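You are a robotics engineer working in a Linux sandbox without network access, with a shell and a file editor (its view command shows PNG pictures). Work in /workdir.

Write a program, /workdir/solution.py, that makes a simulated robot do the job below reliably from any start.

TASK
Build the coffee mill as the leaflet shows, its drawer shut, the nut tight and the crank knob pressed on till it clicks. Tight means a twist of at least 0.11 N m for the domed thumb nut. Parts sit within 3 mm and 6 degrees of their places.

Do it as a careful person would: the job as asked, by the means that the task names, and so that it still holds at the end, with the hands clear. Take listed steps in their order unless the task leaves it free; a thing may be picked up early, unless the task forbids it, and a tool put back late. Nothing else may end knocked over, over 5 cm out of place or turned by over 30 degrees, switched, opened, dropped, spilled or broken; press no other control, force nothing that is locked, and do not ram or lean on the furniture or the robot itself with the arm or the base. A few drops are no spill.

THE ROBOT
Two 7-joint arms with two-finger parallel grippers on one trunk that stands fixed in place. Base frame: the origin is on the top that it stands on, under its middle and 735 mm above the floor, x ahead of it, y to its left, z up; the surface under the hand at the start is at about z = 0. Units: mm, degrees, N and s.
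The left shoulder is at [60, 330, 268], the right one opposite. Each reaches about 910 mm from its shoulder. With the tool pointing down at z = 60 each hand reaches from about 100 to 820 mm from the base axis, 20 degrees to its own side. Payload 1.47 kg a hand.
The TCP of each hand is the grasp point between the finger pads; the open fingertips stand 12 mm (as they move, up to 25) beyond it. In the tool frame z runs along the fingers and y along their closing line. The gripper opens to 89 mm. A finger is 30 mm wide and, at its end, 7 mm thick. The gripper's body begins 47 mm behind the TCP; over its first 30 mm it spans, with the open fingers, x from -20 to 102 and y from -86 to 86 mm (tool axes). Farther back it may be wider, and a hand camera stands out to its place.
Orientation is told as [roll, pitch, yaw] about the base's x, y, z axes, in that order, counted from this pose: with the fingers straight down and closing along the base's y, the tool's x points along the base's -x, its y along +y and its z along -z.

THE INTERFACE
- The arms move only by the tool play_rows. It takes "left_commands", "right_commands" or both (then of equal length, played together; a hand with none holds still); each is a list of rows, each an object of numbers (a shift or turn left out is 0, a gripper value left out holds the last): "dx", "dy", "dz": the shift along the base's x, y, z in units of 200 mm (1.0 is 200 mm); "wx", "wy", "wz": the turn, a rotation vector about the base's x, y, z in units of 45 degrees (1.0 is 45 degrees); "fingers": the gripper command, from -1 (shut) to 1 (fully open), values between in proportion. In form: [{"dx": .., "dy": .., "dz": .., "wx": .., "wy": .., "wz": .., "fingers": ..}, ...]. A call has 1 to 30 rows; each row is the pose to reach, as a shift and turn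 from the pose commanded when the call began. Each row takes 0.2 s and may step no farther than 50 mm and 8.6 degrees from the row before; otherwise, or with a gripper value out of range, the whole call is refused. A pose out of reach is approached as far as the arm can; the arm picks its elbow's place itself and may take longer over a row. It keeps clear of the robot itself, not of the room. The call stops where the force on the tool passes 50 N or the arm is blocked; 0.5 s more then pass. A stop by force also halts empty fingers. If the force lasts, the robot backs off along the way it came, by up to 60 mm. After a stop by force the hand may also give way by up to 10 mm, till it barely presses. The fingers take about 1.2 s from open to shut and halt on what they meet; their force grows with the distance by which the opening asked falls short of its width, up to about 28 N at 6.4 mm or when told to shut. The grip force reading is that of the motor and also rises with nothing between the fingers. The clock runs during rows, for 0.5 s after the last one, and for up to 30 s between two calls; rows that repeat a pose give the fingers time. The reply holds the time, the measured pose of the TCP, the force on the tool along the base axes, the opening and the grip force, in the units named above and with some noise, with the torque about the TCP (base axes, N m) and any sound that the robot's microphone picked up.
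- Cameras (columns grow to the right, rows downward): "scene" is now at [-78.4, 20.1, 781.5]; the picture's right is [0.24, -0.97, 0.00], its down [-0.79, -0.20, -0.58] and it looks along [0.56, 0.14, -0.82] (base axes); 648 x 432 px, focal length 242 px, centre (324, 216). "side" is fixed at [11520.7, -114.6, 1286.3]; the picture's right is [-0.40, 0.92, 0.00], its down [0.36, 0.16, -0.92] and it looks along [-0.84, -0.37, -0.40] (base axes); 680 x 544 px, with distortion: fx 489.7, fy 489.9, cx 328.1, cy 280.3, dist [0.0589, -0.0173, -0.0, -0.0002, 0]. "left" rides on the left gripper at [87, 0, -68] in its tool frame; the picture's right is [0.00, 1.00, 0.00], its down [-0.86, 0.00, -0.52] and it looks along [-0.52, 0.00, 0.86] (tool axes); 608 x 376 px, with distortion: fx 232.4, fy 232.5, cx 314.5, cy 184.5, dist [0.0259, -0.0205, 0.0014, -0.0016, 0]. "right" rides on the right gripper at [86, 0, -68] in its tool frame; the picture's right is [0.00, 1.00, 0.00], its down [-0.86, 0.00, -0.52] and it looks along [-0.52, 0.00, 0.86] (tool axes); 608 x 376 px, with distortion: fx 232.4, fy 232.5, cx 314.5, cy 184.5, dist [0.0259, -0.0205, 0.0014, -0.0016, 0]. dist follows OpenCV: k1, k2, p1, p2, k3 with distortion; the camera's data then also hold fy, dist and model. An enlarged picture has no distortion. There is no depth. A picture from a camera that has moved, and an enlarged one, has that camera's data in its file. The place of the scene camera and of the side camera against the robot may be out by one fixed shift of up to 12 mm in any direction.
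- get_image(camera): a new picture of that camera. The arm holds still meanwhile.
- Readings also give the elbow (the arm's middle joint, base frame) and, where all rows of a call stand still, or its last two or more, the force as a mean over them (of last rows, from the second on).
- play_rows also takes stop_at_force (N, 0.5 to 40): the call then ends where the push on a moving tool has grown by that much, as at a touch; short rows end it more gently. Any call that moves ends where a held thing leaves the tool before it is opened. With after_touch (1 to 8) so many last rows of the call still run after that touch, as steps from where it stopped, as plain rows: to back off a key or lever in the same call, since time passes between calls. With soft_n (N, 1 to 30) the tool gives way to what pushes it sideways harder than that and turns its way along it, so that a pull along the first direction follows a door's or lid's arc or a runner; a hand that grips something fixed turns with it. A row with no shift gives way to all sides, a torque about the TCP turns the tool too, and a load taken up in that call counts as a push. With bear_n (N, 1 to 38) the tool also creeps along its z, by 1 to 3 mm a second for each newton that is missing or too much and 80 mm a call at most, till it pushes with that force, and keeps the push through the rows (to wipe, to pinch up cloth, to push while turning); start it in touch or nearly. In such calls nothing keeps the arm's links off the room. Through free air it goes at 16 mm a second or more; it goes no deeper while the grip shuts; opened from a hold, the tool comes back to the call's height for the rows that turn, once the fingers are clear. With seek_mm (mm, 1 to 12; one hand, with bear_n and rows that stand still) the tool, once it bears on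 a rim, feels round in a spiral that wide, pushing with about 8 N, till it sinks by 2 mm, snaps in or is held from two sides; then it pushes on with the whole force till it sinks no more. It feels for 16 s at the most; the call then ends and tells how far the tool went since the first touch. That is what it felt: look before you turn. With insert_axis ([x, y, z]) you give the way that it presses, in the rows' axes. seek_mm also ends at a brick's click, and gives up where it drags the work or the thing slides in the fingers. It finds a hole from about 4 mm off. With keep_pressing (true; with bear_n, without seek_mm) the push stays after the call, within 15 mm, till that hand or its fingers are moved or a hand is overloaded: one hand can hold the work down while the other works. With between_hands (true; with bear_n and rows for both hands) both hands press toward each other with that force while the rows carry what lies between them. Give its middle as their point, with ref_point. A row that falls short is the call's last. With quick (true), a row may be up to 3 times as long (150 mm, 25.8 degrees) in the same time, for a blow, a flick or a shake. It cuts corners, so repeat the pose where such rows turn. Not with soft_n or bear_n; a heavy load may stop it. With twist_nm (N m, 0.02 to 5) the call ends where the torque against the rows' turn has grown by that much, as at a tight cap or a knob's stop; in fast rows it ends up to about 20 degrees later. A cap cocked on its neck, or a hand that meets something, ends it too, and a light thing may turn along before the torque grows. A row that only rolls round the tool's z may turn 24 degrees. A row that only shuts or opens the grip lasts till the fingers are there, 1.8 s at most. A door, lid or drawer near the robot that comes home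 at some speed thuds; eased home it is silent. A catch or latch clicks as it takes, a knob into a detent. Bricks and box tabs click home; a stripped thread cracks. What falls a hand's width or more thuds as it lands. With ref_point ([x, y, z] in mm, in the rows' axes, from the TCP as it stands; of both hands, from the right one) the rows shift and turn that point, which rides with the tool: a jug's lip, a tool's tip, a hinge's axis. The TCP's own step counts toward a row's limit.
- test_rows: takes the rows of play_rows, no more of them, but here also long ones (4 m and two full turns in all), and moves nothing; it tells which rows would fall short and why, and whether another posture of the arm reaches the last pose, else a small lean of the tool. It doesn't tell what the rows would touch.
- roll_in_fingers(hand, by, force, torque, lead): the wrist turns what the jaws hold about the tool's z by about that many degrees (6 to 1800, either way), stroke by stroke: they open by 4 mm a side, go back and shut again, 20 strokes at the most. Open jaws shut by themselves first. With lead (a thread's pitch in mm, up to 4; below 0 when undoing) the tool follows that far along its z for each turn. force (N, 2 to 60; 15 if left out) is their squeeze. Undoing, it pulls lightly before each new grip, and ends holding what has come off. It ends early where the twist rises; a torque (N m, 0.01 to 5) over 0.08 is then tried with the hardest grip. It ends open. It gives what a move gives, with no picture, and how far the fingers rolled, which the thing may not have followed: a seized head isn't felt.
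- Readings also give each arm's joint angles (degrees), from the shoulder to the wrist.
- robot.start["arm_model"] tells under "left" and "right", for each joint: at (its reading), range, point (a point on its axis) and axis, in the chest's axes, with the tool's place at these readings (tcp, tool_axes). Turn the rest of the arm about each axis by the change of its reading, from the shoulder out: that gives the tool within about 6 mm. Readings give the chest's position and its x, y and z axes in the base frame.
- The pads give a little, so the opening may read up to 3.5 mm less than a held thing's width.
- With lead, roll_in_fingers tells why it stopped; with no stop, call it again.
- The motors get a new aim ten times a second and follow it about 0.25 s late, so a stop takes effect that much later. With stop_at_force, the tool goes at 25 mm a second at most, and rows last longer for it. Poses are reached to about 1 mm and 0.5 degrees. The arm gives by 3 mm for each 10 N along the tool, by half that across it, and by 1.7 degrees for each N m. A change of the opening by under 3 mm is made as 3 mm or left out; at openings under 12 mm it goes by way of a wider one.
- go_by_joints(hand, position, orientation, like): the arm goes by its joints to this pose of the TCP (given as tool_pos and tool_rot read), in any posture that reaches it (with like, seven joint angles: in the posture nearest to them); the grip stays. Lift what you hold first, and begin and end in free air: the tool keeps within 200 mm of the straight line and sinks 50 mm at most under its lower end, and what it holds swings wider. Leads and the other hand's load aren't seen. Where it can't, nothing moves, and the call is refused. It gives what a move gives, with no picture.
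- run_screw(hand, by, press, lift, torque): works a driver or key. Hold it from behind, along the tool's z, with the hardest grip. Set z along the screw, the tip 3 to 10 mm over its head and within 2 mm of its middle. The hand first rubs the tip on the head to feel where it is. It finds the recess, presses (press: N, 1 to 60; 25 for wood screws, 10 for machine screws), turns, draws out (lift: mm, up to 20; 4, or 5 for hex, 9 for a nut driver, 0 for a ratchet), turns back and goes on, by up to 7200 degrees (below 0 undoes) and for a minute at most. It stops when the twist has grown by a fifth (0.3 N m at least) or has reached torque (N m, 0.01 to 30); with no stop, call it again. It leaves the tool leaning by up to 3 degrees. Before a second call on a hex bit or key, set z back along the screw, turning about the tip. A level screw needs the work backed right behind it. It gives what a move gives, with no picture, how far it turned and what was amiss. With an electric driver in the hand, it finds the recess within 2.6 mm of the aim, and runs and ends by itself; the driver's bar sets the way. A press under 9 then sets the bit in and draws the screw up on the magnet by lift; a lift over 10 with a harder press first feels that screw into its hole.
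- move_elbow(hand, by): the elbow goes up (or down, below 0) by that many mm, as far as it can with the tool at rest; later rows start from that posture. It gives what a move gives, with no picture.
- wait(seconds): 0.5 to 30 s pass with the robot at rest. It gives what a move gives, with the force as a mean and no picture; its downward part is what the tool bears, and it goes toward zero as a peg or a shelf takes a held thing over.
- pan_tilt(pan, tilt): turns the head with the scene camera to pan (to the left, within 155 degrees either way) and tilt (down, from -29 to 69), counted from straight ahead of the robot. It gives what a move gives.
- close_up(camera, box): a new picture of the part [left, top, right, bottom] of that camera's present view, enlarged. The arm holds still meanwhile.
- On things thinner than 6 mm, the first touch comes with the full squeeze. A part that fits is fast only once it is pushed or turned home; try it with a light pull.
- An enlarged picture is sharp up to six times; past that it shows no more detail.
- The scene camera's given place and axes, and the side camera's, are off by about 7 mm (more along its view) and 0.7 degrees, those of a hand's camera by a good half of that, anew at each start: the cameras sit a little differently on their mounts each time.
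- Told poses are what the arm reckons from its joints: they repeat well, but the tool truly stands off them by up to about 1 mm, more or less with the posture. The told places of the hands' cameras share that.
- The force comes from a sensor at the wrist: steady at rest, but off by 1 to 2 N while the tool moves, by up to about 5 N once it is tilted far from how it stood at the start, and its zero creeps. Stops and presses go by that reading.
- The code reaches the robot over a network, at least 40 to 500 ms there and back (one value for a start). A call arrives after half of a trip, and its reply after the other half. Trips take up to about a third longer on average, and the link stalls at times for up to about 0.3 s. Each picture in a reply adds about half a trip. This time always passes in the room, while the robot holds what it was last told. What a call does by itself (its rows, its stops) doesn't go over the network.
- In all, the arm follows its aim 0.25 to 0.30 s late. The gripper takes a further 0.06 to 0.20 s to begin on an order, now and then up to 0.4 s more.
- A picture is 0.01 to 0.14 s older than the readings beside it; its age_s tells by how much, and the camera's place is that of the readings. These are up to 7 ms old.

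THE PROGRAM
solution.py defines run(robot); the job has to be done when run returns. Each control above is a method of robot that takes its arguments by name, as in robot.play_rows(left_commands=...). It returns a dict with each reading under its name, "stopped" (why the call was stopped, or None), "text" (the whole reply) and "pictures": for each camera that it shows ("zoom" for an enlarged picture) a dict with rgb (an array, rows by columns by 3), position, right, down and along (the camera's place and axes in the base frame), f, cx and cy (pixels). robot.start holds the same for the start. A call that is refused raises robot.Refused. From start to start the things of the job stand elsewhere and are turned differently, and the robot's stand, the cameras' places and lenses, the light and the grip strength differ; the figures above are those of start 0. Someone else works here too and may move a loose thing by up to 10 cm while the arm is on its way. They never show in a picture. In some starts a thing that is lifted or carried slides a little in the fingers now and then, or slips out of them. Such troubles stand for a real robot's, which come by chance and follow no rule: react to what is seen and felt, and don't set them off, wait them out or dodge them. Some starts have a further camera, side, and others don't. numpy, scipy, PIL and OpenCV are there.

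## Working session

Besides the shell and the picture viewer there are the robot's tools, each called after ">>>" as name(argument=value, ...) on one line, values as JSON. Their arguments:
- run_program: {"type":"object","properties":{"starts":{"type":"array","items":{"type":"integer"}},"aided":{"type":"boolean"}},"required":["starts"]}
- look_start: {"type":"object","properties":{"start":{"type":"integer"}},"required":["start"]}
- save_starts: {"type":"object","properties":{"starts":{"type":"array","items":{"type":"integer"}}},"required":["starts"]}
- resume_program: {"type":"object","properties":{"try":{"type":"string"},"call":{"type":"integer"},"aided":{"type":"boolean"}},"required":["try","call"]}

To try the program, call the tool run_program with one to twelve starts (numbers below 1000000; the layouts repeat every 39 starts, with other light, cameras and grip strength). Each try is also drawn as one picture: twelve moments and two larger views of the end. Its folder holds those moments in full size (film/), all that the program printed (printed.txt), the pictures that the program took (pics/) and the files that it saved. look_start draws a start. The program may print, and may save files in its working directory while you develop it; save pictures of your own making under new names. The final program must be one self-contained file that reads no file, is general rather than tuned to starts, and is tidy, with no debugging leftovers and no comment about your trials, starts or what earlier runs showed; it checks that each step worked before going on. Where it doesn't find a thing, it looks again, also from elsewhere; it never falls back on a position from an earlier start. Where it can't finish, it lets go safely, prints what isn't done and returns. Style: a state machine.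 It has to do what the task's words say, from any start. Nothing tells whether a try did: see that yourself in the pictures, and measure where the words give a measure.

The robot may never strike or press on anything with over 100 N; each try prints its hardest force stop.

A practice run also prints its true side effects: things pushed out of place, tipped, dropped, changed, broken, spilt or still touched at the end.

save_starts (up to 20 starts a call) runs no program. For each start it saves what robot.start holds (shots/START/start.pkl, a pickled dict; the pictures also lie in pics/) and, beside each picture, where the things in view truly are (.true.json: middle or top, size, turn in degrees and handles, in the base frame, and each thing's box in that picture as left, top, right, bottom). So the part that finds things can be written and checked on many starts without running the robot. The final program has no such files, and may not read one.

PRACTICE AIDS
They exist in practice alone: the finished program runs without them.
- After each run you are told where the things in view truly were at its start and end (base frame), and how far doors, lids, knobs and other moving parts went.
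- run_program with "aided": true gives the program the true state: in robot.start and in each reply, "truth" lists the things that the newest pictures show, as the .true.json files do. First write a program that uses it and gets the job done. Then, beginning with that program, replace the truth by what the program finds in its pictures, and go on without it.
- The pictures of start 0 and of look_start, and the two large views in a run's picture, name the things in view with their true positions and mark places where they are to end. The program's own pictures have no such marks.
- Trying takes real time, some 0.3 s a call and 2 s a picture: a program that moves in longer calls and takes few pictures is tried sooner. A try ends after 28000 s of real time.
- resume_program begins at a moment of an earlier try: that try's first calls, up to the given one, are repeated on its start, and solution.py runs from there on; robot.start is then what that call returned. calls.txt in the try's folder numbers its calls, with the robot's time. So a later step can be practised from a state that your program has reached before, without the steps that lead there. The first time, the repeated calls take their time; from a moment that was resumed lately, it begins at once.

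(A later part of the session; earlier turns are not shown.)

```bash
cd /workdir; cat src/c_shapes.py src/d_kit.py
```

```text
# ---------------------------------------------------------------- shapes

def box_distance(points, half):
    beyond = np.abs(points) - half
    return norm(np.maximum(beyond, 0)) + np.minimum(beyond.max(-1), 0)


class Block:
    faces = np.array([[0, 2, 3, 1], [4, 5, 7, 6], [0, 1, 5, 4], [2, 6, 7, 3], [0, 4, 6, 2], [1, 3, 7, 5]])

    def __init__(self, xs, ys, zs, pose=np.eye(4)):
        self.pose = pose @ frame(np.mean([xs, ys, zs], 1))
        self.half = np.ptp([xs, ys, zs], axis=1) / 2
        self.corners = carry(self.pose, self.half * np.array(list(itertools.product((-1, 1), repeat=3)))[:, ::-1])

    def distance(self, points):
        return box_distance(carry(inverse(self.pose), points), self.half)


class Turned:
    """A body of revolution about z; its profile of (radius, height) runs counterclockwise."""

    def __init__(self, profile, pose=np.eye(4), sides=32):
        self.pose, self.profile = pose, np.array(profile, float)
        angles = np.arange(sides) * 2 * np.pi / sides
        self.corners = carry(pose, [(max(r, 1e-3) * np.cos(a), max(r, 1e-3) * np.sin(a), z) for r, z in profile for a in angles])
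        grid = np.arange(len(self.corners)).reshape(-1, sides)
        faces = np.stack([grid, np.roll(grid, -1, 1), np.roll(grid, (-1, -1), (0, 1)), np.roll(grid, -1, 0)], -1)
        self.faces = (faces if profile[0][0] else faces[:-1]).reshape(-1, 4)

    def distance(self, points):
        local = carry(inverse(self.pose), points)
        offset = np.c_[norm(local[:, :2]) + 1e-6, local[:, 2] + 1e-6][:, None] - self.profile
        run = np.roll(self.profile, -1, 0) - self.profile
        share = np.clip((offset * run).sum(2) / (run * run).sum(1), 0, 1)
        level = offset[..., 1] / (run[:, 1] + 1e-12)
        crossings = ((level >= 0) & (level < 1) & (level * run[:, 0] > offset[..., 0])).sum(1)
        return norm(offset - share[..., None] * run).min(1) * np.where(crossings % 2, -1, 1)


class Shape:
    """A union of solids, with samples along its edges and over its skin."""

    def __init__(self, *solids, spacing=2.0):
        self.solids, self.sketches = solids, {}
        self.corners = np.vstack([solid.corners for solid in solids])
        firsts = np.cumsum([0] + [len(solid.corners) for solid in solids])
        faces = np.vstack([solid.faces + first for solid, first in zip(solids, firsts)])
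        self.middle = (self.corners.max(0) + self.corners.min(0)) / 2
        self.half = self.corners.max(0) - self.middle
        self.radius = norm(self.corners - self.middle).max()
        self.triangles = self.corners[np.vstack([faces[:, :3], faces[:, [0, 2, 3]]])]
        quads = self.corners[faces]
        areas = np.cross(quads[:, 2] - quads[:, 0], quads[:, 3] - quads[:, 1]) / 2
        self.sample_edges(faces, unit(areas), spacing)
        chance = np.random.default_rng(0)
        chosen = quads[chance.choice(len(quads), 200, p=norm(areas) / norm(areas).sum())]
        u, v = chance.random((2, 200, 1))
        self.skin = (1 - v) * ((1 - u) * chosen[:, 0] + u * chosen[:, 1]) + v * ((1 - u) * chosen[:, 3] + u * chosen[:, 2])

    def sample_edges(self, faces, normals, spacing):
        owners, samples = {}, []
        for face, normal in zip(faces, normals):
            for ends in zip(face, np.roll(face, -1)):
                owners.setdefault(tuple(sorted(ends)), []).append(normal)
        for (first, last), pair in owners.items():
            run = self.corners[last] - self.corners[first]
            count = int(np.ceil((norm(run) - 0.05) / spacing))
            samples += [(self.corners[first] + (i + 0.5) / count * run, run / count, *pair) for i in range(count)]
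        points, runs, left, right = np.array(samples).transpose(1, 0, 2)
        in_corner = self.distance(points + 0.3 * (left + right)) < 0
        in_seam = np.minimum(self.distance(points + 0.3 * (left - right)), self.distance(points + 0.3 * (right - left))) < 0
        real = in_corner | ~in_seam | ((left * right).sum(1) > 0.1)
        self.points, self.runs, self.left, self.right = points[real], runs[real], left[real], right[real]

    def distance(self, points):
        return np.min([solid.distance(points) for solid in self.solids], 0)

    def hides(self, eye, points):
        """Which of the points lie behind the shape."""
        fans, rays = self.triangles - eye, points - eye
        sides = np.cross(np.roll(fans, -1, 1), np.roll(fans, -2, 1))
        volume = (fans[:, 0] * sides[:, 0]).sum(1)
        facing = volume < -1e-6
        shares = (sides[facing] / volume[facing, None, None]) @ rays.T
        return ((shares.min(1) >= 0) & (shares.sum(1) > 1 + 0.5 / norm(rays))).any(0)

    def outline(self, eye):
        """The samples of the silhouette and of the sharp edges that this eye sees, and the edges' runs there."""
        left, right = (((eye - self.points) * normals).sum(1) > 0 for normals in (self.left, self.right))
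        sharp = (self.left * self.right).sum(1) < 0.75
        shown = np.flatnonzero((left != right) | (sharp & left))
        shown = shown[~self.hides(eye, self.points[shown])]
        return self.points[shown], self.runs[shown]

    def sketch(self, eye):
        """A thinned outline, remembered for about this direction of view."""
        direction = tuple(np.round(6 * unit(eye - self.middle)))
        if direction not in self.sketches:
            points, runs = self.outline(self.middle + 400 * unit(np.array(direction)))
            every = np.linspace(0, len(points) - 1, min(len(points), 70)).astype(int)
            self.sketches[direction] = points[every], runs[every]
        return self.sketches[direction]


FINGER_BALLS = np.array(
    [(x, 3.5, -back, 3.5) for x in (-11.5, -5.75, 0, 5.75, 11.5) for back in (3.5, 10, 18, 27, 35)]
    + [(x, 8, -back, 6) for x in (-2, 2) for back in (17, 27, 38)]
    + [(0, out, -back, 10) for out, back in ((9, 46), (23, 55), (39, 62))])
BODY_BALLS = np.array(
    [(x, y, -61, 14) for x in (-13, 0, 13) for y in (-29, -7, 7, 29)]
    + [(x, side * y, -92, radius) for x, y, radius in ((0, 14, 33), (-44, 12, 24)) for side in (-1, 1)]
    + [(0, 0, -125, 44), (0, 0, -165, 48), (45, 0, -101, 10), (62, 0, -91, 10), (92, 0, -76, 23)])


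def hand_balls(poses, gaps):
    """The centres and radii of balls that fill the gripper and its camera, at each pose and opening."""
    gaps = np.broadcast_to(gaps, len(poses))[:, None, None]
    finger = FINGER_BALLS[:, :3] + gaps / 2 * Y + finger_reach(gaps) * Z
    body = np.broadcast_to(BODY_BALLS[:, :3], (len(poses), len(BODY_BALLS), 3))
    radii = np.r_[FINGER_BALLS[:, 3], FINGER_BALLS[:, 3], BODY_BALLS[:, 3]]
    return carry(poses, np.hstack([finger, finger * (1, -1, 1), body])), radii


def fingertips(gap, grow=0.0):
    """The solids of the two fingertips, as the camera sees them."""
    sizes = ((14.7, 0, 2.1, 2.3), (15.6, 2.1, 7.1, 2.55), (7.3, 7.1, 14.1, 11.4))
    return [Block((-half - grow, half + grow), (gap / 2 + inner - grow / 2, gap / 2 + outer + grow),
                  (finger_reach(gap) - 39, finger_reach(gap) - short + grow), spun(turn * Z))
            for half, inner, outer, short in sizes for turn in (0, 180)]


def gripper_screen(gap):
    links = [Block((-12, 12), (min(gap / 2, gap / 4 + 7), gap / 2 + 50), (-46, finger_reach(gap) - 39), side) for side in over(Z, 0, 180)]
    return Shape(*fingertips(gap, 0.8), *links, Block((-20, 20), (-80, 80), (-110, -46)), spacing=100)


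# ---------------------------------------------------------------- the kit

BOARD_HALF = np.array([384.0, 274.0])
BOARD_HEIGHT = 9.0
CASE_HEIGHT = 98.0
CRANK_ARM = 78.1
SPINDLE_TIP = np.array([0, 0, 109.0])
PIN_TIP = np.array([CRANK_ARM, 0, 25])
DOME_CENTRE, DOME_RADIUS = np.array([0, 0, 9.6]), 11.4
DRAWER_KNOB = np.array([0, -25.6, 25])

ON_BOARD = {'board': np.eye(4), 'easel': frame((0, 75, 0)), 'stand': frame((-160, 0, 0)), 'rests': frame((266.5, -140, 0)),
            'case': frame((0, -45, 0)), 'spindle': frame((-160, 0, 18))}
CASE_TOP = Shape(Block((-60, 60), (-58, 58), (90.4, 98)), Turned([(20.6, 98), (20.62, 98), (20.62, 98.02), (20.6, 98.02)]))
FIXTURES = {
    'table': Shape(Block((0, 1300), (-800, 800), (-50, 0)), spacing=2000),
    'board': Shape(Block((-390, 390), (-280, 280), (-BOARD_HEIGHT, 0)), spacing=2000),
    'easel': Shape(Block((-212, 212), (0, 60), (0, 300), spun(-27 * X)), Block((-212, 212), (60, 195), (0, 200)), spacing=50),
    'stand': Shape(Block((-20, 20), (-20, 20), (0, 18))),
    'rests': Shape(*(Block((x - 4, x + 4), (-20, 20), (0, 8)) for x in (-39, 39))),
    'case': Shape(*CASE_TOP.solids, Block((-61.5, 61.5), (-53, 59.5), (0, 10)), Block((-54, 54), (-52, 52), (56, 90.4)),
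                  Block((-54, -30.25), (-52, 52), (10, 56)), Block((30.25, 54), (-52, 52), (10, 56)),
                  Block((-30.25, 30.25), (44, 52), (10, 56))),
    'finished mill': Shape(Turned([(0, 0), (50, 0), (50, 160), (20, 205), (0, 205)], sides=8), spacing=2000),
    'other hand': Shape(Block((-70, 115), (-70, 70), (-310, -35)), Block((-16, 16), (-35, 35), (-35, 25)), spacing=2000),
}
GROUND = ('table', 'board')


@dataclass
class Hold:
    """Where the pads may meet a part: y of the pose is their closing line, z their usual way in. The fingertips go
    `depth` beyond that point. The hand may tilt about the closing line within `tilts`, and meet the point at one of the
    `offsets` from the pads' middle. A hold that is not firm only serves to move the part about."""
    at: tuple
    width: float
    depth: float
    yaw: float = 0.0
    roll: float = 0.0
    cost: float = 0.0
    tilts: tuple = (0, 180)
    offsets: tuple = (0, -6, 6, -11, 11)
    is_firm: bool = True

    @property
    def pose(self):
        return placed(pointing_down(self.yaw, 0, self.roll), self.at)


@dataclass
class Seat:
    """A part's place in the case's frame. The other figures are distances from there, back along the way in: where it
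    arrives, where it first meets its guide, between which it may be let go, and within which it is past all that could
    catch it. A `centred` part sets the loose spindle upright on its way. `sag` is a point of the part and the turn about
    it by which it may tip once let go."""
    pose: np.ndarray
    guide: str
    arrive: float
    entry: float
    let_go: tuple = (0.0, 0.0)
    past: float = 5.0
    lift_cost: float = 0.25
    centred: bool = False
    is_level: bool = False
    sag: tuple = None

    @property
    def back(self):
        return -Y if self.is_level else Z

    @property
    def sags(self):
        return [np.eye(4)] + [turned_about(np.eye(4), self.sag[0], share * self.sag[1]) for share in (0.5, 1) if self.sag]


@dataclass
class Part:
    """`attitudes` are the turns, from upright, in which it can lie, the usual one first. `play`, `droop` and `wobble` tell
    how far it is usually off in the fingers: in mm along the pads, and in degrees about their closing line and toward a pad."""
    shape: Shape
    tone: str
    seat: Seat
    holds: list
    attitudes: list
    is_round: bool = True
    is_mirror: bool = False
    play: float = 2.0
    droop: float = 0.15
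    wobble: float = 0.02


PARTS = {
    'drawer': Part(
        Shape(Block((-29.4, -25.9), (0, 94), (0, 43)), Block((25.9, 29.4), (0, 94), (0, 43)),
              Block((-25.9, 25.9), (0, 3.5), (0, 43)), Block((-25.9, 25.9), (90.5, 94), (0, 43)),
              Block((-25.9, 25.9), (3.5, 90.5), (0, 3.5)), Block((-35.8, 35.8), (-6, 0), (0, 49.5)),
              Turned([(0, 6), (4.2, 6), (4.2, 14), (8.8, 18), (8.8, 25.6), (0, 25.6)], frame((0, 0, 25), 90 * X), 16)),
        'warm', Seat(frame((0, -52, 11.8)), 'case', 115, 94, (48, 69), lift_cost=0.5, is_level=True, sag=((0, 80, 0), 6 * X)),
        [Hold((0, y, 31), 59, 8, yaw, cost=cost) for yaw in (90, 270) for y, cost in ((27, 0), (45, 6))],
        over(Y, 0, 90, -90, 180), is_round=False, play=0.05, droop=0.05),
    'spindle': Part(
        Shape(Turned([(0, -16), (4, -16), (4, 0), (11, 0), (11, 3), (5, 3), (5, 91), (0, 91)], sides=24),
              Block((-3.2, 3.2), (-3.2, 3.2), (91, 99)), Turned([(0, 99), (3, 99), (3, 108), (2, 109), (0, 109)], sides=16)),
        'steel', Seat(frame((0, 0, 78)), 'case', 58, 16),
        [Hold((0, 0, 78), 10, 9), Hold((0, 0, 55), 10, 5, cost=2)], over(Y, 94.4), droop=1),
    'cone': Part(
        Shape(Turned([(5.5, 0), (13.5, 0), (9, 25), (5.5, 25)])),
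        'dark', Seat(frame((0, 0, 81)), 'spindle', 124, 106, (6, 34), centred=True),
        [Hold((0, 0, 17), 22, 4, tilts=(0, 20)), Hold((0, 0, 11), 25.5, 7, cost=8, tilts=(30, 50), offsets=(-11, 11)),
         Hold((0, 0, 8), 26, 5, cost=8, tilts=(70, 180))], over(Y, 0, 100.2, 180), wobble=1),
    'ring burr': Part(
        Shape(Turned([(15.5, 0), (20, 0), (20, 29.4), (19.4, 30), (14.2, 30)])),
        'dark', Seat(frame((0, 0, 78)), 'case', 127, 20, (0, 14)),
        [Hold((0, 0, 24), 40, 4), Hold((0, 0, 15), 40, 5, cost=2)], over(Y, 0, 90, 180)),
    'hopper': Part(
        Shape(Turned([(20.8, 0), (25, 0), (25, 11), (34.4, 18.3), (44.5, 33.5), (45.8, 44), (42.7, 44), (41.3, 34.5),
                      (32, 20.5), (20.8, 12)], sides=48)),
        'warm', Seat(frame((0, 0, 98)), 'case', 110, 10),
        [Hold((0, 43, 39), 5.5, 4, yaw, roll) for yaw, roll in ((0, -6), (180, 6))], over(Y, 0, 180), droop=3, wobble=4),
    'lid': Part(
        Shape(Turned([(5.6, 0), (41, 0), (41, 5.5), (46.4, 5.5), (46.4, 8.6), (13.1, 14.7), (13.1, 24), (5.6, 24)], sides=48)),
        'warm', Seat(frame((0, 0, 136.5)), 'spindle', 70, 50.5, past=3, centred=True),
        [Hold((0, 0, 20.5), 26.2, 4)], over(Y, 0, 180, 160)),
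    'setting ring': Part(
        Shape(Turned([(5.6, 0), (17, 0), (17, 7.3), (16.1, 8.2), (5.6, 8.2)])),
        'warm', Seat(frame((0, 0, 160.5)), 'spindle', 46, 26.5), [Hold((0, 0, 5.5), 34, 3.2)], over(Y, 0, 90)),
    'crank': Part(
        Shape(Block((-11, -3.7), (-11, 11), (0, 8)), Block((3.7, 11), (-11, 11), (0, 8)),
              Block((-3.7, 3.7), (-11, -3.7), (0, 8)), Block((-3.7, 3.7), (3.7, 11), (0, 8)), Block((11, 70), (-5.7, 5.7), (0, 8)),
              Turned([(0, 0), (10, 0), (10, 8), (3.5, 8), (3.5, 25), (0, 25)], frame((CRANK_ARM, 0, 0)), 24)),
        'warm', Seat(frame((0, 0, 169)), 'spindle', 38, 18, sag=((9, 0, 0), 10 * Y)),
        [Hold((x, 0, 5.5), width, 3.2, yaw, cost=cost) for yaw in (0, 180) for x, width, cost in ((0, 22, 0), (34, 11.4, 8))]
        + [Hold((CRANK_ARM, 0, 17), 7, 5, yaw, cost=20, is_firm=False) for yaw in range(0, 360, 30)],
        over(X, 0, 30, -30, 90, -90), is_round=False, droop=3),
    'nut': Part(
        Shape(Turned([(0, 0), (11.2, 0), (11.2, 12), (9.5, 16), (5.3, 19), (0, 20)])),
        'steel', Seat(frame((0, 0, 183)), 'spindle', 22, 4, past=2.5), [Hold((0, 0, 9), 22.4, 5)], over(Y, 0), is_mirror=True),
    'knob': Part(
        Shape(Turned([(3.6, 0), (8.65, 0), (8.65, 5.6), (13.1, 19.5), (13.6, 26.2), (10.1, 35), (0.01, 35), (0.01, 18), (3.6, 18)])),
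        'red', Seat(frame((CRANK_ARM, 0, 178.5)), 'crank', 32, 15.5, past=8), [Hold((0, 0, 23), 27, 8)], over(Y, 77.4, 0, 180), droop=2, wobble=3),
}
SHAPES = {**FIXTURES, **{name: part.shape for name, part in PARTS.items()}}
```

```bash
cd /workdir; cat src/e_plan.py src/f_vision.py
```

```text
# ---------------------------------------------------------------- free ways

AMPLE_ROOM = 45.0
STAND_OFF = 65.0


def tightness(room, least, penalty):
    return np.where(room > least, np.maximum(10 - room, 0) ** 2 / 8, penalty)


class Bench(dict):
    """The poses of the things that are known to stand on the table, by name."""

    def room(self, centres, radii, names=None):
        """The distance from each set of balls to the nearest of the named things, or of all."""
        radii = np.broadcast_to(radii, centres.shape[:-1])
        room = np.full(radii.shape, AMPLE_ROOM)
        for name in self.keys() if names is None else self.keys() & set(names):
            shape, local = SHAPES[name], carry(inverse(self[name]), centres)
            near = box_distance(local - shape.middle, shape.half) - radii < room
            room[near] = np.minimum(room[near], shape.distance(local[near]) - radii[near])
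        return room.min(-1)

    def sight(self, eyes, point, names=None):
        """How far the lines from the eyes to the point pass from the things."""
        return self.room(eyes[:, None] + np.linspace(0, 0.88, 30)[:, None] * (point - eyes)[:, None], 0.0, names)


def cheapest_way(cost, start, end):
    """The cells of the cheapest way across a grid, after the first; none if it is barred."""
    cell = np.arange(cost.size).reshape(cost.shape)
    pairs = ((cell[:-1], cell[1:], 1.0), (cell[:, :-1], cell[:, 1:], 0.8),
             (cell[:-1, :-1], cell[1:, 1:], 1.3), (cell[:-1, 1:], cell[1:, :-1], 1.3))
    first, second = (np.concatenate([pair[i].ravel() for pair in pairs]) for i in (0, 1))
    lengths = np.concatenate([np.full(pair[0].size, pair[2]) for pair in pairs])
    graph = sparse.csr_matrix((lengths * (cost.flat[first] + cost.flat[second]), (first, second)), (cost.size,) * 2)
    total, before = sparse.csgraph.dijkstra(graph, False, cell[end], return_predecessors=True)
    way = [cell[start]]
    while np.isfinite(total[way[-1]]) and way[-1] != cell[end]:
        way.append(before[way[-1]])
    return way[1:]


class Hand(Arm):
    """An arm that finds its way among the things."""

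    def __init__(self, robot, side, bench):
        super().__init__(robot, side)
        self.bench = bench

    def hand_room(self, poses, gaps, names=None):
        return self.bench.room(*hand_balls(poses, gaps), names)

    def arm_room(self, joints, reached):
        _, points, axes = self.chain.forward(joints)
        elbow, wrist, flange = points[:, 3], points[:, 4], points[:, 6]
        forearm = axes[:, 4] * ((elbow - wrist) * axes[:, 4]).sum(1, keepdims=True)
        centres = [wrist + share * forearm for share in np.linspace(0, 1, 8)] + [elbow, flange, flange + 60 * axes[:, 6]]
        room = self.bench.room(np.stack(centres, 1), 58.0)
        return np.where(reached & (self.chain.slack(joints) > 4), room, -np.inf)

    def strain(self, poses):
        """What it costs the arm to reach each pose; infinite where it cannot."""
        joints, reached = self.chain.upright(poses)
        room, slack = self.arm_room(joints, reached), self.chain.slack(joints)
        cost = np.maximum(25 - slack, 0) ** 2 / 20 + np.maximum(30 - room, 0) / 3 + np.abs(joints[:, 6]) / 60
        return np.where(room > 5, cost, np.inf)

    def toll(self, joints, reached=True):
        """What passing through each posture costs. A load is kept low, where a slip does least harm."""
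        poses = self.chain.forward(joints)[0]
        room = np.minimum(self.hand_room(poses, self.gap), self.arm_room(joints, reached))
        wanted, height = 40, 0
        if self.load:
            room = np.minimum(room, self.bench.room(carry(poses @ self.load_pose, SHAPES[self.load].skin), 3.0))
            wanted, height = 22, poses[:, 2, 3] / 40
        return np.where(room > 0, 1 + height + np.maximum(wanted - room, 0) ** 2 / 4, np.inf)

    def route(self, target):
        """The postures along a free way to the target, found among all heights over the direct swing."""
        (first, last), _ = self.chain.upright(np.array([self.goal, target]))
        fine = self.chain.forward(np.linspace(first, last, 21))[0]
        count = 20 * max(norm(np.diff(fine[:, :2, 3], axis=0)).max() / 28, norm(turn_between(fine[:-1], fine[1:])).max() / 7.5)
        swing = np.linspace(first, last, int(count) + 2)
        ends = self.goal[2, 3], target[2, 3]
        levels = np.union1d(np.arange(min(ends), max(*ends, 440) + 1, 20), ends)
        poses = np.repeat(self.chain.forward(swing)[0], len(levels), 0)
        poses[:, 2, 3] = np.tile(levels, len(swing))
        joints, reached = self.chain.solve(poses, np.repeat(swing, len(levels), 0))
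        toll = self.toll(joints, reached).reshape(len(swing), -1)
        start, end = (0, np.searchsorted(levels, ends[0])), (-1, np.searchsorted(levels, ends[1]))
        toll[start] = toll[end] = 1
        return joints[cheapest_way(toll, start, end)]

    def follow(self, way, target):
        """Goes along the way in as few joint moves as are no worse than it."""
        tolls = self.toll(way)
        while len(way):
            for count in range(len(way), 0, -1):
                short = self.toll(np.linspace(self.joints, way[count - 1], 2 * count + 1)[2:])
                if count == 1 or short.max() <= 1.3 * tolls[:count].max() + 2 and short.mean() <= 1.15 * tolls[:count].mean() + 1:
                    break
            poses = list(self.chain.forward(way[:count])[0])
            if count == len(way):
                poses[-1] = target
            if self.distance_to(poses[-1]) < 60:
                self.move(poses[-1], step=25)
            else:
                try:
                    self.swing(poses[-1], way[count - 1])
                except Refused:
                    self.move(*poses)
            way, tolls = way[count:], tolls[count:]

    def travel(self, *choices):
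        """Goes to the first of the poses to which there is a free way."""
        for target in choices:
            way = self.route(target)
            if len(way):
                return self.follow(way, target)
        raise Trouble('no free way was found')

    def face(self, point, distance, direction):
        """Goes to where the camera sees the point from that far, looking along the direction as nearly as it can."""
        poses = np.array([pointing_down(yaw, tilt) for yaw in range(0, 360, 15) for tilt in range(-50, 91, 10)])
        in_tool = CAMERA_IN_TOOL[:3, 3] + distance * np.array([-np.sin(0.3), 0, np.cos(0.3)])
        poses[:, :3, 3] = point - poses[:, :3, :3] @ in_tool
        eyes = (poses @ CAMERA_IN_TOOL)[:, :3, 3]
        cost = 60 * norm(unit(point - eyes) - unit(np.array(direction, float))) + 3 * self.strain(poses)
        cost += 3 * np.maximum(12 - self.bench.sight(eyes, point, ['easel']), 0)
        cost[self.hand_room(poses, self.gap) < 25] = np.inf
        self.travel(*(poses[i] for i in np.argsort(cost)[:8] if np.isfinite(cost[i])))

    def choose(self, poses, gaps, names=None, costs=0.0):
        """The pose that is easiest to reach and keeps the hand clear of the named things, also at the stand-off."""
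        costs = costs + self.strain(poses) + self.strain(poses @ frame(-STAND_OFF * Z)) / 2
        for back in (0, STAND_OFF / 2, STAND_OFF):
            costs += tightness(self.hand_room(poses @ frame(-back * Z), gaps, names), 1.0, np.inf)
        if not np.isfinite(costs).any():
            raise Trouble('there is no room for the hand')
        return poses[costs.argmin()]

    def park(self):
        """Goes up and out to its own side, where it hides nothing."""
        outward = np.sign(self.chain.shoulder[1])
        pose = placed(pointing_down(180 + 20 * outward), self.chain.shoulder + (300, 110 * outward, 150))
        if 'case' in self.bench:
            self.travel(pose)
        else:
            self.move(placed(self.goal, np.r_[self.goal[:2, 3], max(self.goal[2, 3], 400)]))
            self.swing(pose, self.chain.upright(pose[None])[0][0])


# ---------------------------------------------------------------- pictures

def sample(image, pixels):
    """The image's values at pixels of the shape (rows, columns, 2)."""
    return cv2.remap(image, pixels.astype(np.float32), None, cv2.INTER_LINEAR, borderMode=cv2.BORDER_REPLICATE)


def blurred(image, sigma):
    return cv2.GaussianBlur(image, (0, 0), sigma)


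class Picture:
    """An undistorted picture, taken from `pose`. `screens` are shapes, with their poses, that may hide things."""

    def __init__(self, data, pose, screens=()):
        self.rgb, self.pose, self.screens = data['rgb'].astype(np.float32), pose, list(screens)
        self.focal, self.centre = data['f'], np.array([data['cx'], data['cy']]) - 0.5
        self.shades = blurred(np.sqrt(self.rgb + 4), 0.8)

    def project(self, points):
        local = carry(inverse(self.pose), points)
        return self.focal * local[..., :2] / np.maximum(local[..., 2:], 1) + self.centre

    def contains(self, pixels, margin=4):
        return ((pixels > margin) & (pixels < np.array(self.rgb.shape[1::-1]) - margin)).all(-1)

    def scale(self, point):
        """Pixels to the millimetre at this point."""
        return self.focal / norm(point - self.pose[:3, 3])

    def shows(self, points):
        shown = self.contains(self.project(points))
        for shape, pose in self.screens:
            local, eye = carry(inverse(pose), points), carry(inverse(pose), self.pose[:3, 3])
            near = shown & (norm(np.cross(unit(local - eye), shape.middle - eye)) < shape.radius)
            if near.any():
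                shown[near] = ~shape.hides(eye, local[near])
        return shown

    def outline(self, shape, pose):
        """The samples of the outline that are in view, and the edges' runs there."""
        points, runs = shape.outline(carry(inverse(pose), self.pose[:3, 3]))
        points, runs = carry(pose, points), runs @ pose[:3, :3].T
        shown = self.shows(points)
        return points[shown], runs[shown]

    def normals(self, points, runs):
        """The normals of these runs in the picture, and their lengths in pixels."""
        runs = self.project(points + runs / 2) - self.project(points - runs / 2)
        return unit(runs) @ [[0, -1], [1, 0]], norm(runs)

    def contrast(self, points, normals, lengths, reach):
        """The strength of the edge across each normal, at whole pixels from -reach to reach."""
        steps, tangents = np.arange(-reach - 1, reach + 2), normals @ [[0, 1], [-1, 0]]
        lines = self.project(points)[:, None] + normals[:, None] * steps[:, None]
        along = (tangents * np.maximum(lengths, 4)[:, None])[:, None]
        shades = np.mean([sample(self.shades, lines + share * along) for share in (-0.5, -0.25, 0, 0.25, 0.5)], 0)
        return norm(shades[:, 2:] - shades[:, :-2])

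    @cached_property
    def tints(self):
        """Hue (red over green) and lightness against those of the felt, which is the greenest thing in view."""
        logs = np.log(blurred(self.rgb, 1.3) + 6)
        hue, light = logs[..., 0] - logs[..., 1], logs[..., 1]
        felt = hue <= np.percentile(hue, 6)
        return np.dstack([hue - np.median(hue[felt]), light - np.median(light[felt])])

    def tone_map(self, tone):
        """How well each pixel suits a part of this tone; from 0 to 1."""
        hue, light = self.tints[..., 0], self.tints[..., 1]
        warm, dark = np.clip((hue - 0.12) / 0.1, 0, 1), np.clip((-light - 0.3) / 0.3, 0, 1)
        pale = warm * np.clip((0.6 - hue) / 0.15, 0, 1)
        return {'warm': warm, 'red': np.clip((hue - 0.4) / 0.15, 0, 1), 'dark': np.maximum(dark, 0.5 * pale),
                'steel': np.maximum(pale, 0.6 * dark)}[tone]

    def edge_maps(self, slack):
        """For eight directions of the normal, how clear an edge lies within `slack` pixels; from 0 to 1."""
        across, down = (cv2.Sobel(self.shades, -1, *order, scale=0.25) for order in ((1, 0), (0, 1)))
        disc, maps = cv2.getStructuringElement(cv2.MORPH_ELLIPSE, (2 * int(slack) + 1,) * 2), []
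        offsets = np.mgrid[-6:7, -6:7]
        for angle in np.arange(8) * np.pi / 8:
            cos, sin = np.cos(angle), np.sin(angle)
            streak = np.exp(-(offsets[1] * cos + offsets[0] * sin) ** 2 / 0.6 - (offsets ** 2).sum(0) / 18)
            normal, tangent = (norm(cv2.filter2D(slope, -1, streak / streak.sum()))
                               for slope in (across * cos + down * sin, down * cos - across * sin))
            clear = np.clip((normal - 1.5 * tangent - 0.3) / 0.9, 0, 1).astype(np.float32)
            maps.append(blurred(cv2.dilate(clear, disc), 0.4 + 0.4 * slack))
        return np.array(maps)

    def pixels(self, points, shifts):
        """Row and column of each point after each shift; the picture's corner stands for all that is outside."""
        local = carry(inverse(self.pose), points).astype(np.float32) + (shifts @ self.pose[:3, :3]).astype(np.float32)[:, None]
        columns, rows = (self.focal * local[..., i] / local[..., 2] + (self.centre[i] + 0.5) for i in (0, 1))
        inside = (rows >= 0) & (rows < self.rgb.shape[0]) & (columns >= 0) & (columns < self.rgb.shape[1])
        return (rows * inside).astype(int), (columns * inside).astype(int)

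    def likeness(self, maps, points, runs, shifts):
        """How well the edge maps match an outline after each shift."""
        normals, lengths = self.normals(points, runs)
        directions = np.round(heading(normals) / 22.5).astype(int) % 8
        return maps[(directions, *self.pixels(points, shifts))] @ lengths / (lengths.sum() + 1e-6)

    def mirror_likeness(self, pose, shifts):
        """How well the picture shows the nut's dome after each shift: it is green, like the felt round it, where it
        mirrors the felt, and only there."""
        centre = carry(pose, DOME_CENTRE)
        view = unit(self.pose[:3, 3] - centre)
        side = unit(np.cross(view, X))
        disc = grid(*[np.linspace(-1.35, 1.35, 19)] * 2) @ [side, np.cross(view, side)]
        disc = disc[norm(disc) < 1.36]
        facing = np.sqrt(np.maximum(1 - norm(disc) ** 2, 0))
        rise = 2 * facing * (disc[:, 2] + facing * view[2]) - view[2]
        shines = np.clip(rise / 0.3 + 1.5, 0, 1)
        seen = np.clip((self.tints[..., 0][self.pixels(centre + DOME_RADIUS * disc, shifts)] - 0.15) / 0.12, 0, 1)
        return 1.1 * seen @ (shines / shines.sum() - (1 - shines) / (1 - shines).sum())

    def agreement(self, shape, pose):
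        """The share of the visible outline that lies on edges of the picture; rare directions count for more."""
        points, runs = self.outline(shape, pose)
        normals, lengths = self.normals(points, runs)
        if not len(points):
            return 0.0
        near = int(0.35 * self.scale(pose[:3, 3])) + 1
        strength = self.contrast(points, normals, lengths, 3 * near + 2)
        on_edge = strength[:, 2 * near + 2:4 * near + 3].max(1)
        directions = np.round(heading(normals) / 45).astype(int) % 4
        weights = lengths / np.sqrt(np.bincount(directions, lengths)[directions] + 1e-6)
        return np.clip((on_edge - 1.2 * np.median(strength, 1) - 0.1) / 0.4, 0, 1) @ weights / weights.sum()

    def edge_errors(self, shape, pose, reach):
        """How far the picture's edges lie off the outline, in pixels: the points, the errors, their weights and
        how they change with a shift of each point."""
        points, runs = self.outline(shape, pose)
        normals, lengths = self.normals(points, runs)
        if not len(points):
            return points, lengths, lengths, points
        reach = int(reach * self.scale(pose[:3, 3])) + 3
        strength = self.contrast(points, normals, lengths, reach)
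        before, middle, after = strength[:, :-2], strength[:, 1:-1], strength[:, 2:]
        steps = np.arange(1 - reach, reach)
        peaks = np.where((middle > before) & (middle >= after), middle, 0)
        best = np.arange(len(points)), (np.minimum(peaks, 3) * np.exp(-(steps / reach) ** 2)).argmax(1)
        errors = steps[best[1]] + np.clip((before - after)[best] / (2 * (before - 2 * middle + after)[best] - 1e-9), -1, 1)
        weights = np.clip((peaks[best] - 0.25) / 1.2, 0, 1) * np.minimum(lengths / 8, 1)
        local = carry(inverse(self.pose), points)
        slopes = np.c_[normals, -(normals * local[:, :2]).sum(1) / local[:, 2]] * self.focal / local[:, 2:]
        return points, errors, weights, slopes @ self.pose[:3, :3].T


def pose_rates(pose, points, slopes):
    """How edge errors change with a shift and a turn (degrees) of the pose along and about its own axes."""
    return np.hstack([slopes @ pose[:3, :3], np.radians(np.cross(points - pose[:3, 3], slopes)) @ pose[:3, :3]])


def robust_step(rates, errors, weights, spread, offset, width):
    """The change of the parameters that explains most errors, held to a prior that lies `offset` behind."""
    step, stiffness = np.zeros(len(spread)), 1 / np.square(spread)
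    for _ in range(6):
        trust = weights / (1 + ((errors - rates @ step) / width) ** 2)
        step = np.linalg.solve(rates.T @ (rates * trust[:, None]) + np.diag(stiffness), rates.T @ (trust * errors) - stiffness * offset)
    return step


def fit(shape, pose, picture, spread, about=None, reaches=(2, 1.5, 1, 0.6, 0.4)):
    """Moves the shape onto the picture's edges. `spread` is how far it may be off, along and about the axes of `about`."""
    about = frame(carry(pose, shape.middle)) if about is None else about
    within, moved = inverse(about) @ pose, np.zeros(6)
    for reach in reaches:
        points, errors, weights, slopes = picture.edge_errors(shape, about @ within, reach)
        width = 0.6 + 0.25 * reach * picture.scale(pose[:3, 3])
        step = robust_step(pose_rates(about, points, slopes), errors, weights, spread, moved, width)
        about, moved = about @ frame(step[:3], step[3:]), moved + step
    return about @ within


def seek(picture, shape, poses, shifts, spread, about=None):
    """The pose that fits best, sought at all shifts from each of the poses, and its agreement with the picture."""
    maps, found = picture.edge_maps(0.9 * picture.scale(poses[0][:3, 3])), []
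    for pose in poses:
        points, runs = picture.outline(shape, pose)
        if len(points):
            every = slice(None, None, len(points) // 150 + 1)
            match = picture.likeness(maps, points[every], runs[every], shifts)
            found.append((match.max(), shifted(pose, shifts[match.argmax()])))
    fits = [fit(shape, pose, picture, spread, about) for _, pose in sorted(found, key=lambda entry: -entry[0])[:2]]
    return max([(pose, picture.agreement(shape, pose)) for pose in fits] or [(poses[0], 0.0)], key=lambda entry: entry[1])


def resting(shape, turn, at, floor):
    """The pose in which the shape, so turned, lies on the floor with its middle over `at`."""
    pose = turn @ frame(-shape.middle)
    return shifted(pose, (at[0], at[1], floor - carry(pose, shape.corners)[:, 2].min()))


def grid(*axes):
    return np.stack(np.meshgrid(*axes, indexing='ij'), -1).reshape(-1, len(axes))


def find_board(picture):
    """The board's pose, from its felt and the easel's place on it; and how well that fits, from 0 to 1."""
    xs, ys, near = np.arange(0, 1300, 5), np.arange(-800, 800, 5), np.arange(-520, 521, 5)
    pixels = picture.project(grid(xs, ys, [BOARD_HEIGHT])).reshape(len(xs), len(ys), 2)
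    green = np.clip(2 - sample(picture.tints[..., 0], pixels) / 0.08, -1, 1) * picture.contains(pixels)
    found = []
    for yaw in range(0, 360, 2):
        local = carry(spun(-yaw * Z), grid(near, near, [0]))[:, :2]
        outside = box_distance(local, BOARD_HALF)
        easel = box_distance(local - ON_BOARD['easel'][:2, 3] - (0, 90), (212, 90)) < 0
        pattern = np.select([easel, outside < 0, outside < 40], [-1.0, 1.0, -1.0]) * np.where(outside > -40, 2, 1)
        match = cv2.filter2D(green, -1, pattern.reshape(len(near), -1) / np.abs(pattern).sum(), borderType=cv2.BORDER_CONSTANT)
        row, column = np.unravel_index(match.argmax(), match.shape)
        found.append((match.max(), xs[row], ys[column], yaw))
    match, x, y, yaw = max(found)
    return frame((x, y, BOARD_HEIGHT), yaw * Z), match


def search(picture, part, turns, places, floor, count=3):
    """The likeliest poses, apart from each other, of a part that lies at one of the places in one of the turns."""
    shape, slack = part.shape, 1.6 * picture.scale(np.r_[places.mean(0), floor])
    maps = np.vstack([picture.edge_maps(slack), picture.tone_map(part.tone)[None]])
    cover = np.zeros(maps.shape[1:], np.uint8)
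    cover[0, 0] = 1
    for screen, pose in picture.screens:
        for solid in screen.solids:
            cv2.fillConvexPoly(cover, cv2.convexHull(picture.project(carry(pose, solid.corners)).astype(np.int32)), 1)
    maps[:, cover > 0] = 0.3
    tiles, found = np.round(places / 90), []
    for tile in np.unique(tiles, axis=0):
        offsets = np.c_[places - 90 * tile, np.zeros(len(places))][(tiles == tile).all(1)]
        for turn in turns:
            pose = resting(part.shape, turn, 90 * tile, floor)
            suits = maps[8][picture.pixels(carry(pose, [shape.middle] if part.is_mirror else shape.skin[:30]), offsets)].mean(1)
            if suits.max() > 0.4:
                points, runs = shape.sketch(carry(inverse(pose), picture.pose[:3, 3]))
                shifts = offsets[suits > 0.4]
                match = picture.mirror_likeness(pose, shifts) if part.is_mirror else (
                    picture.likeness(maps, carry(pose, points), runs @ pose[:3, :3].T, shifts) * np.sqrt(suits[suits > 0.4]))
                found.append((match.max(), shifted(pose, shifts[match.argmax()])))
    chosen = []
    for match, pose in sorted(found, key=lambda entry: -entry[0]):
        if len(chosen) < count and all(norm(carry(pose, shape.skin[0]) - carry(other, shape.skin[0])) > 12 for _, other in chosen):
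            chosen.append((match, pose))
    return chosen
```

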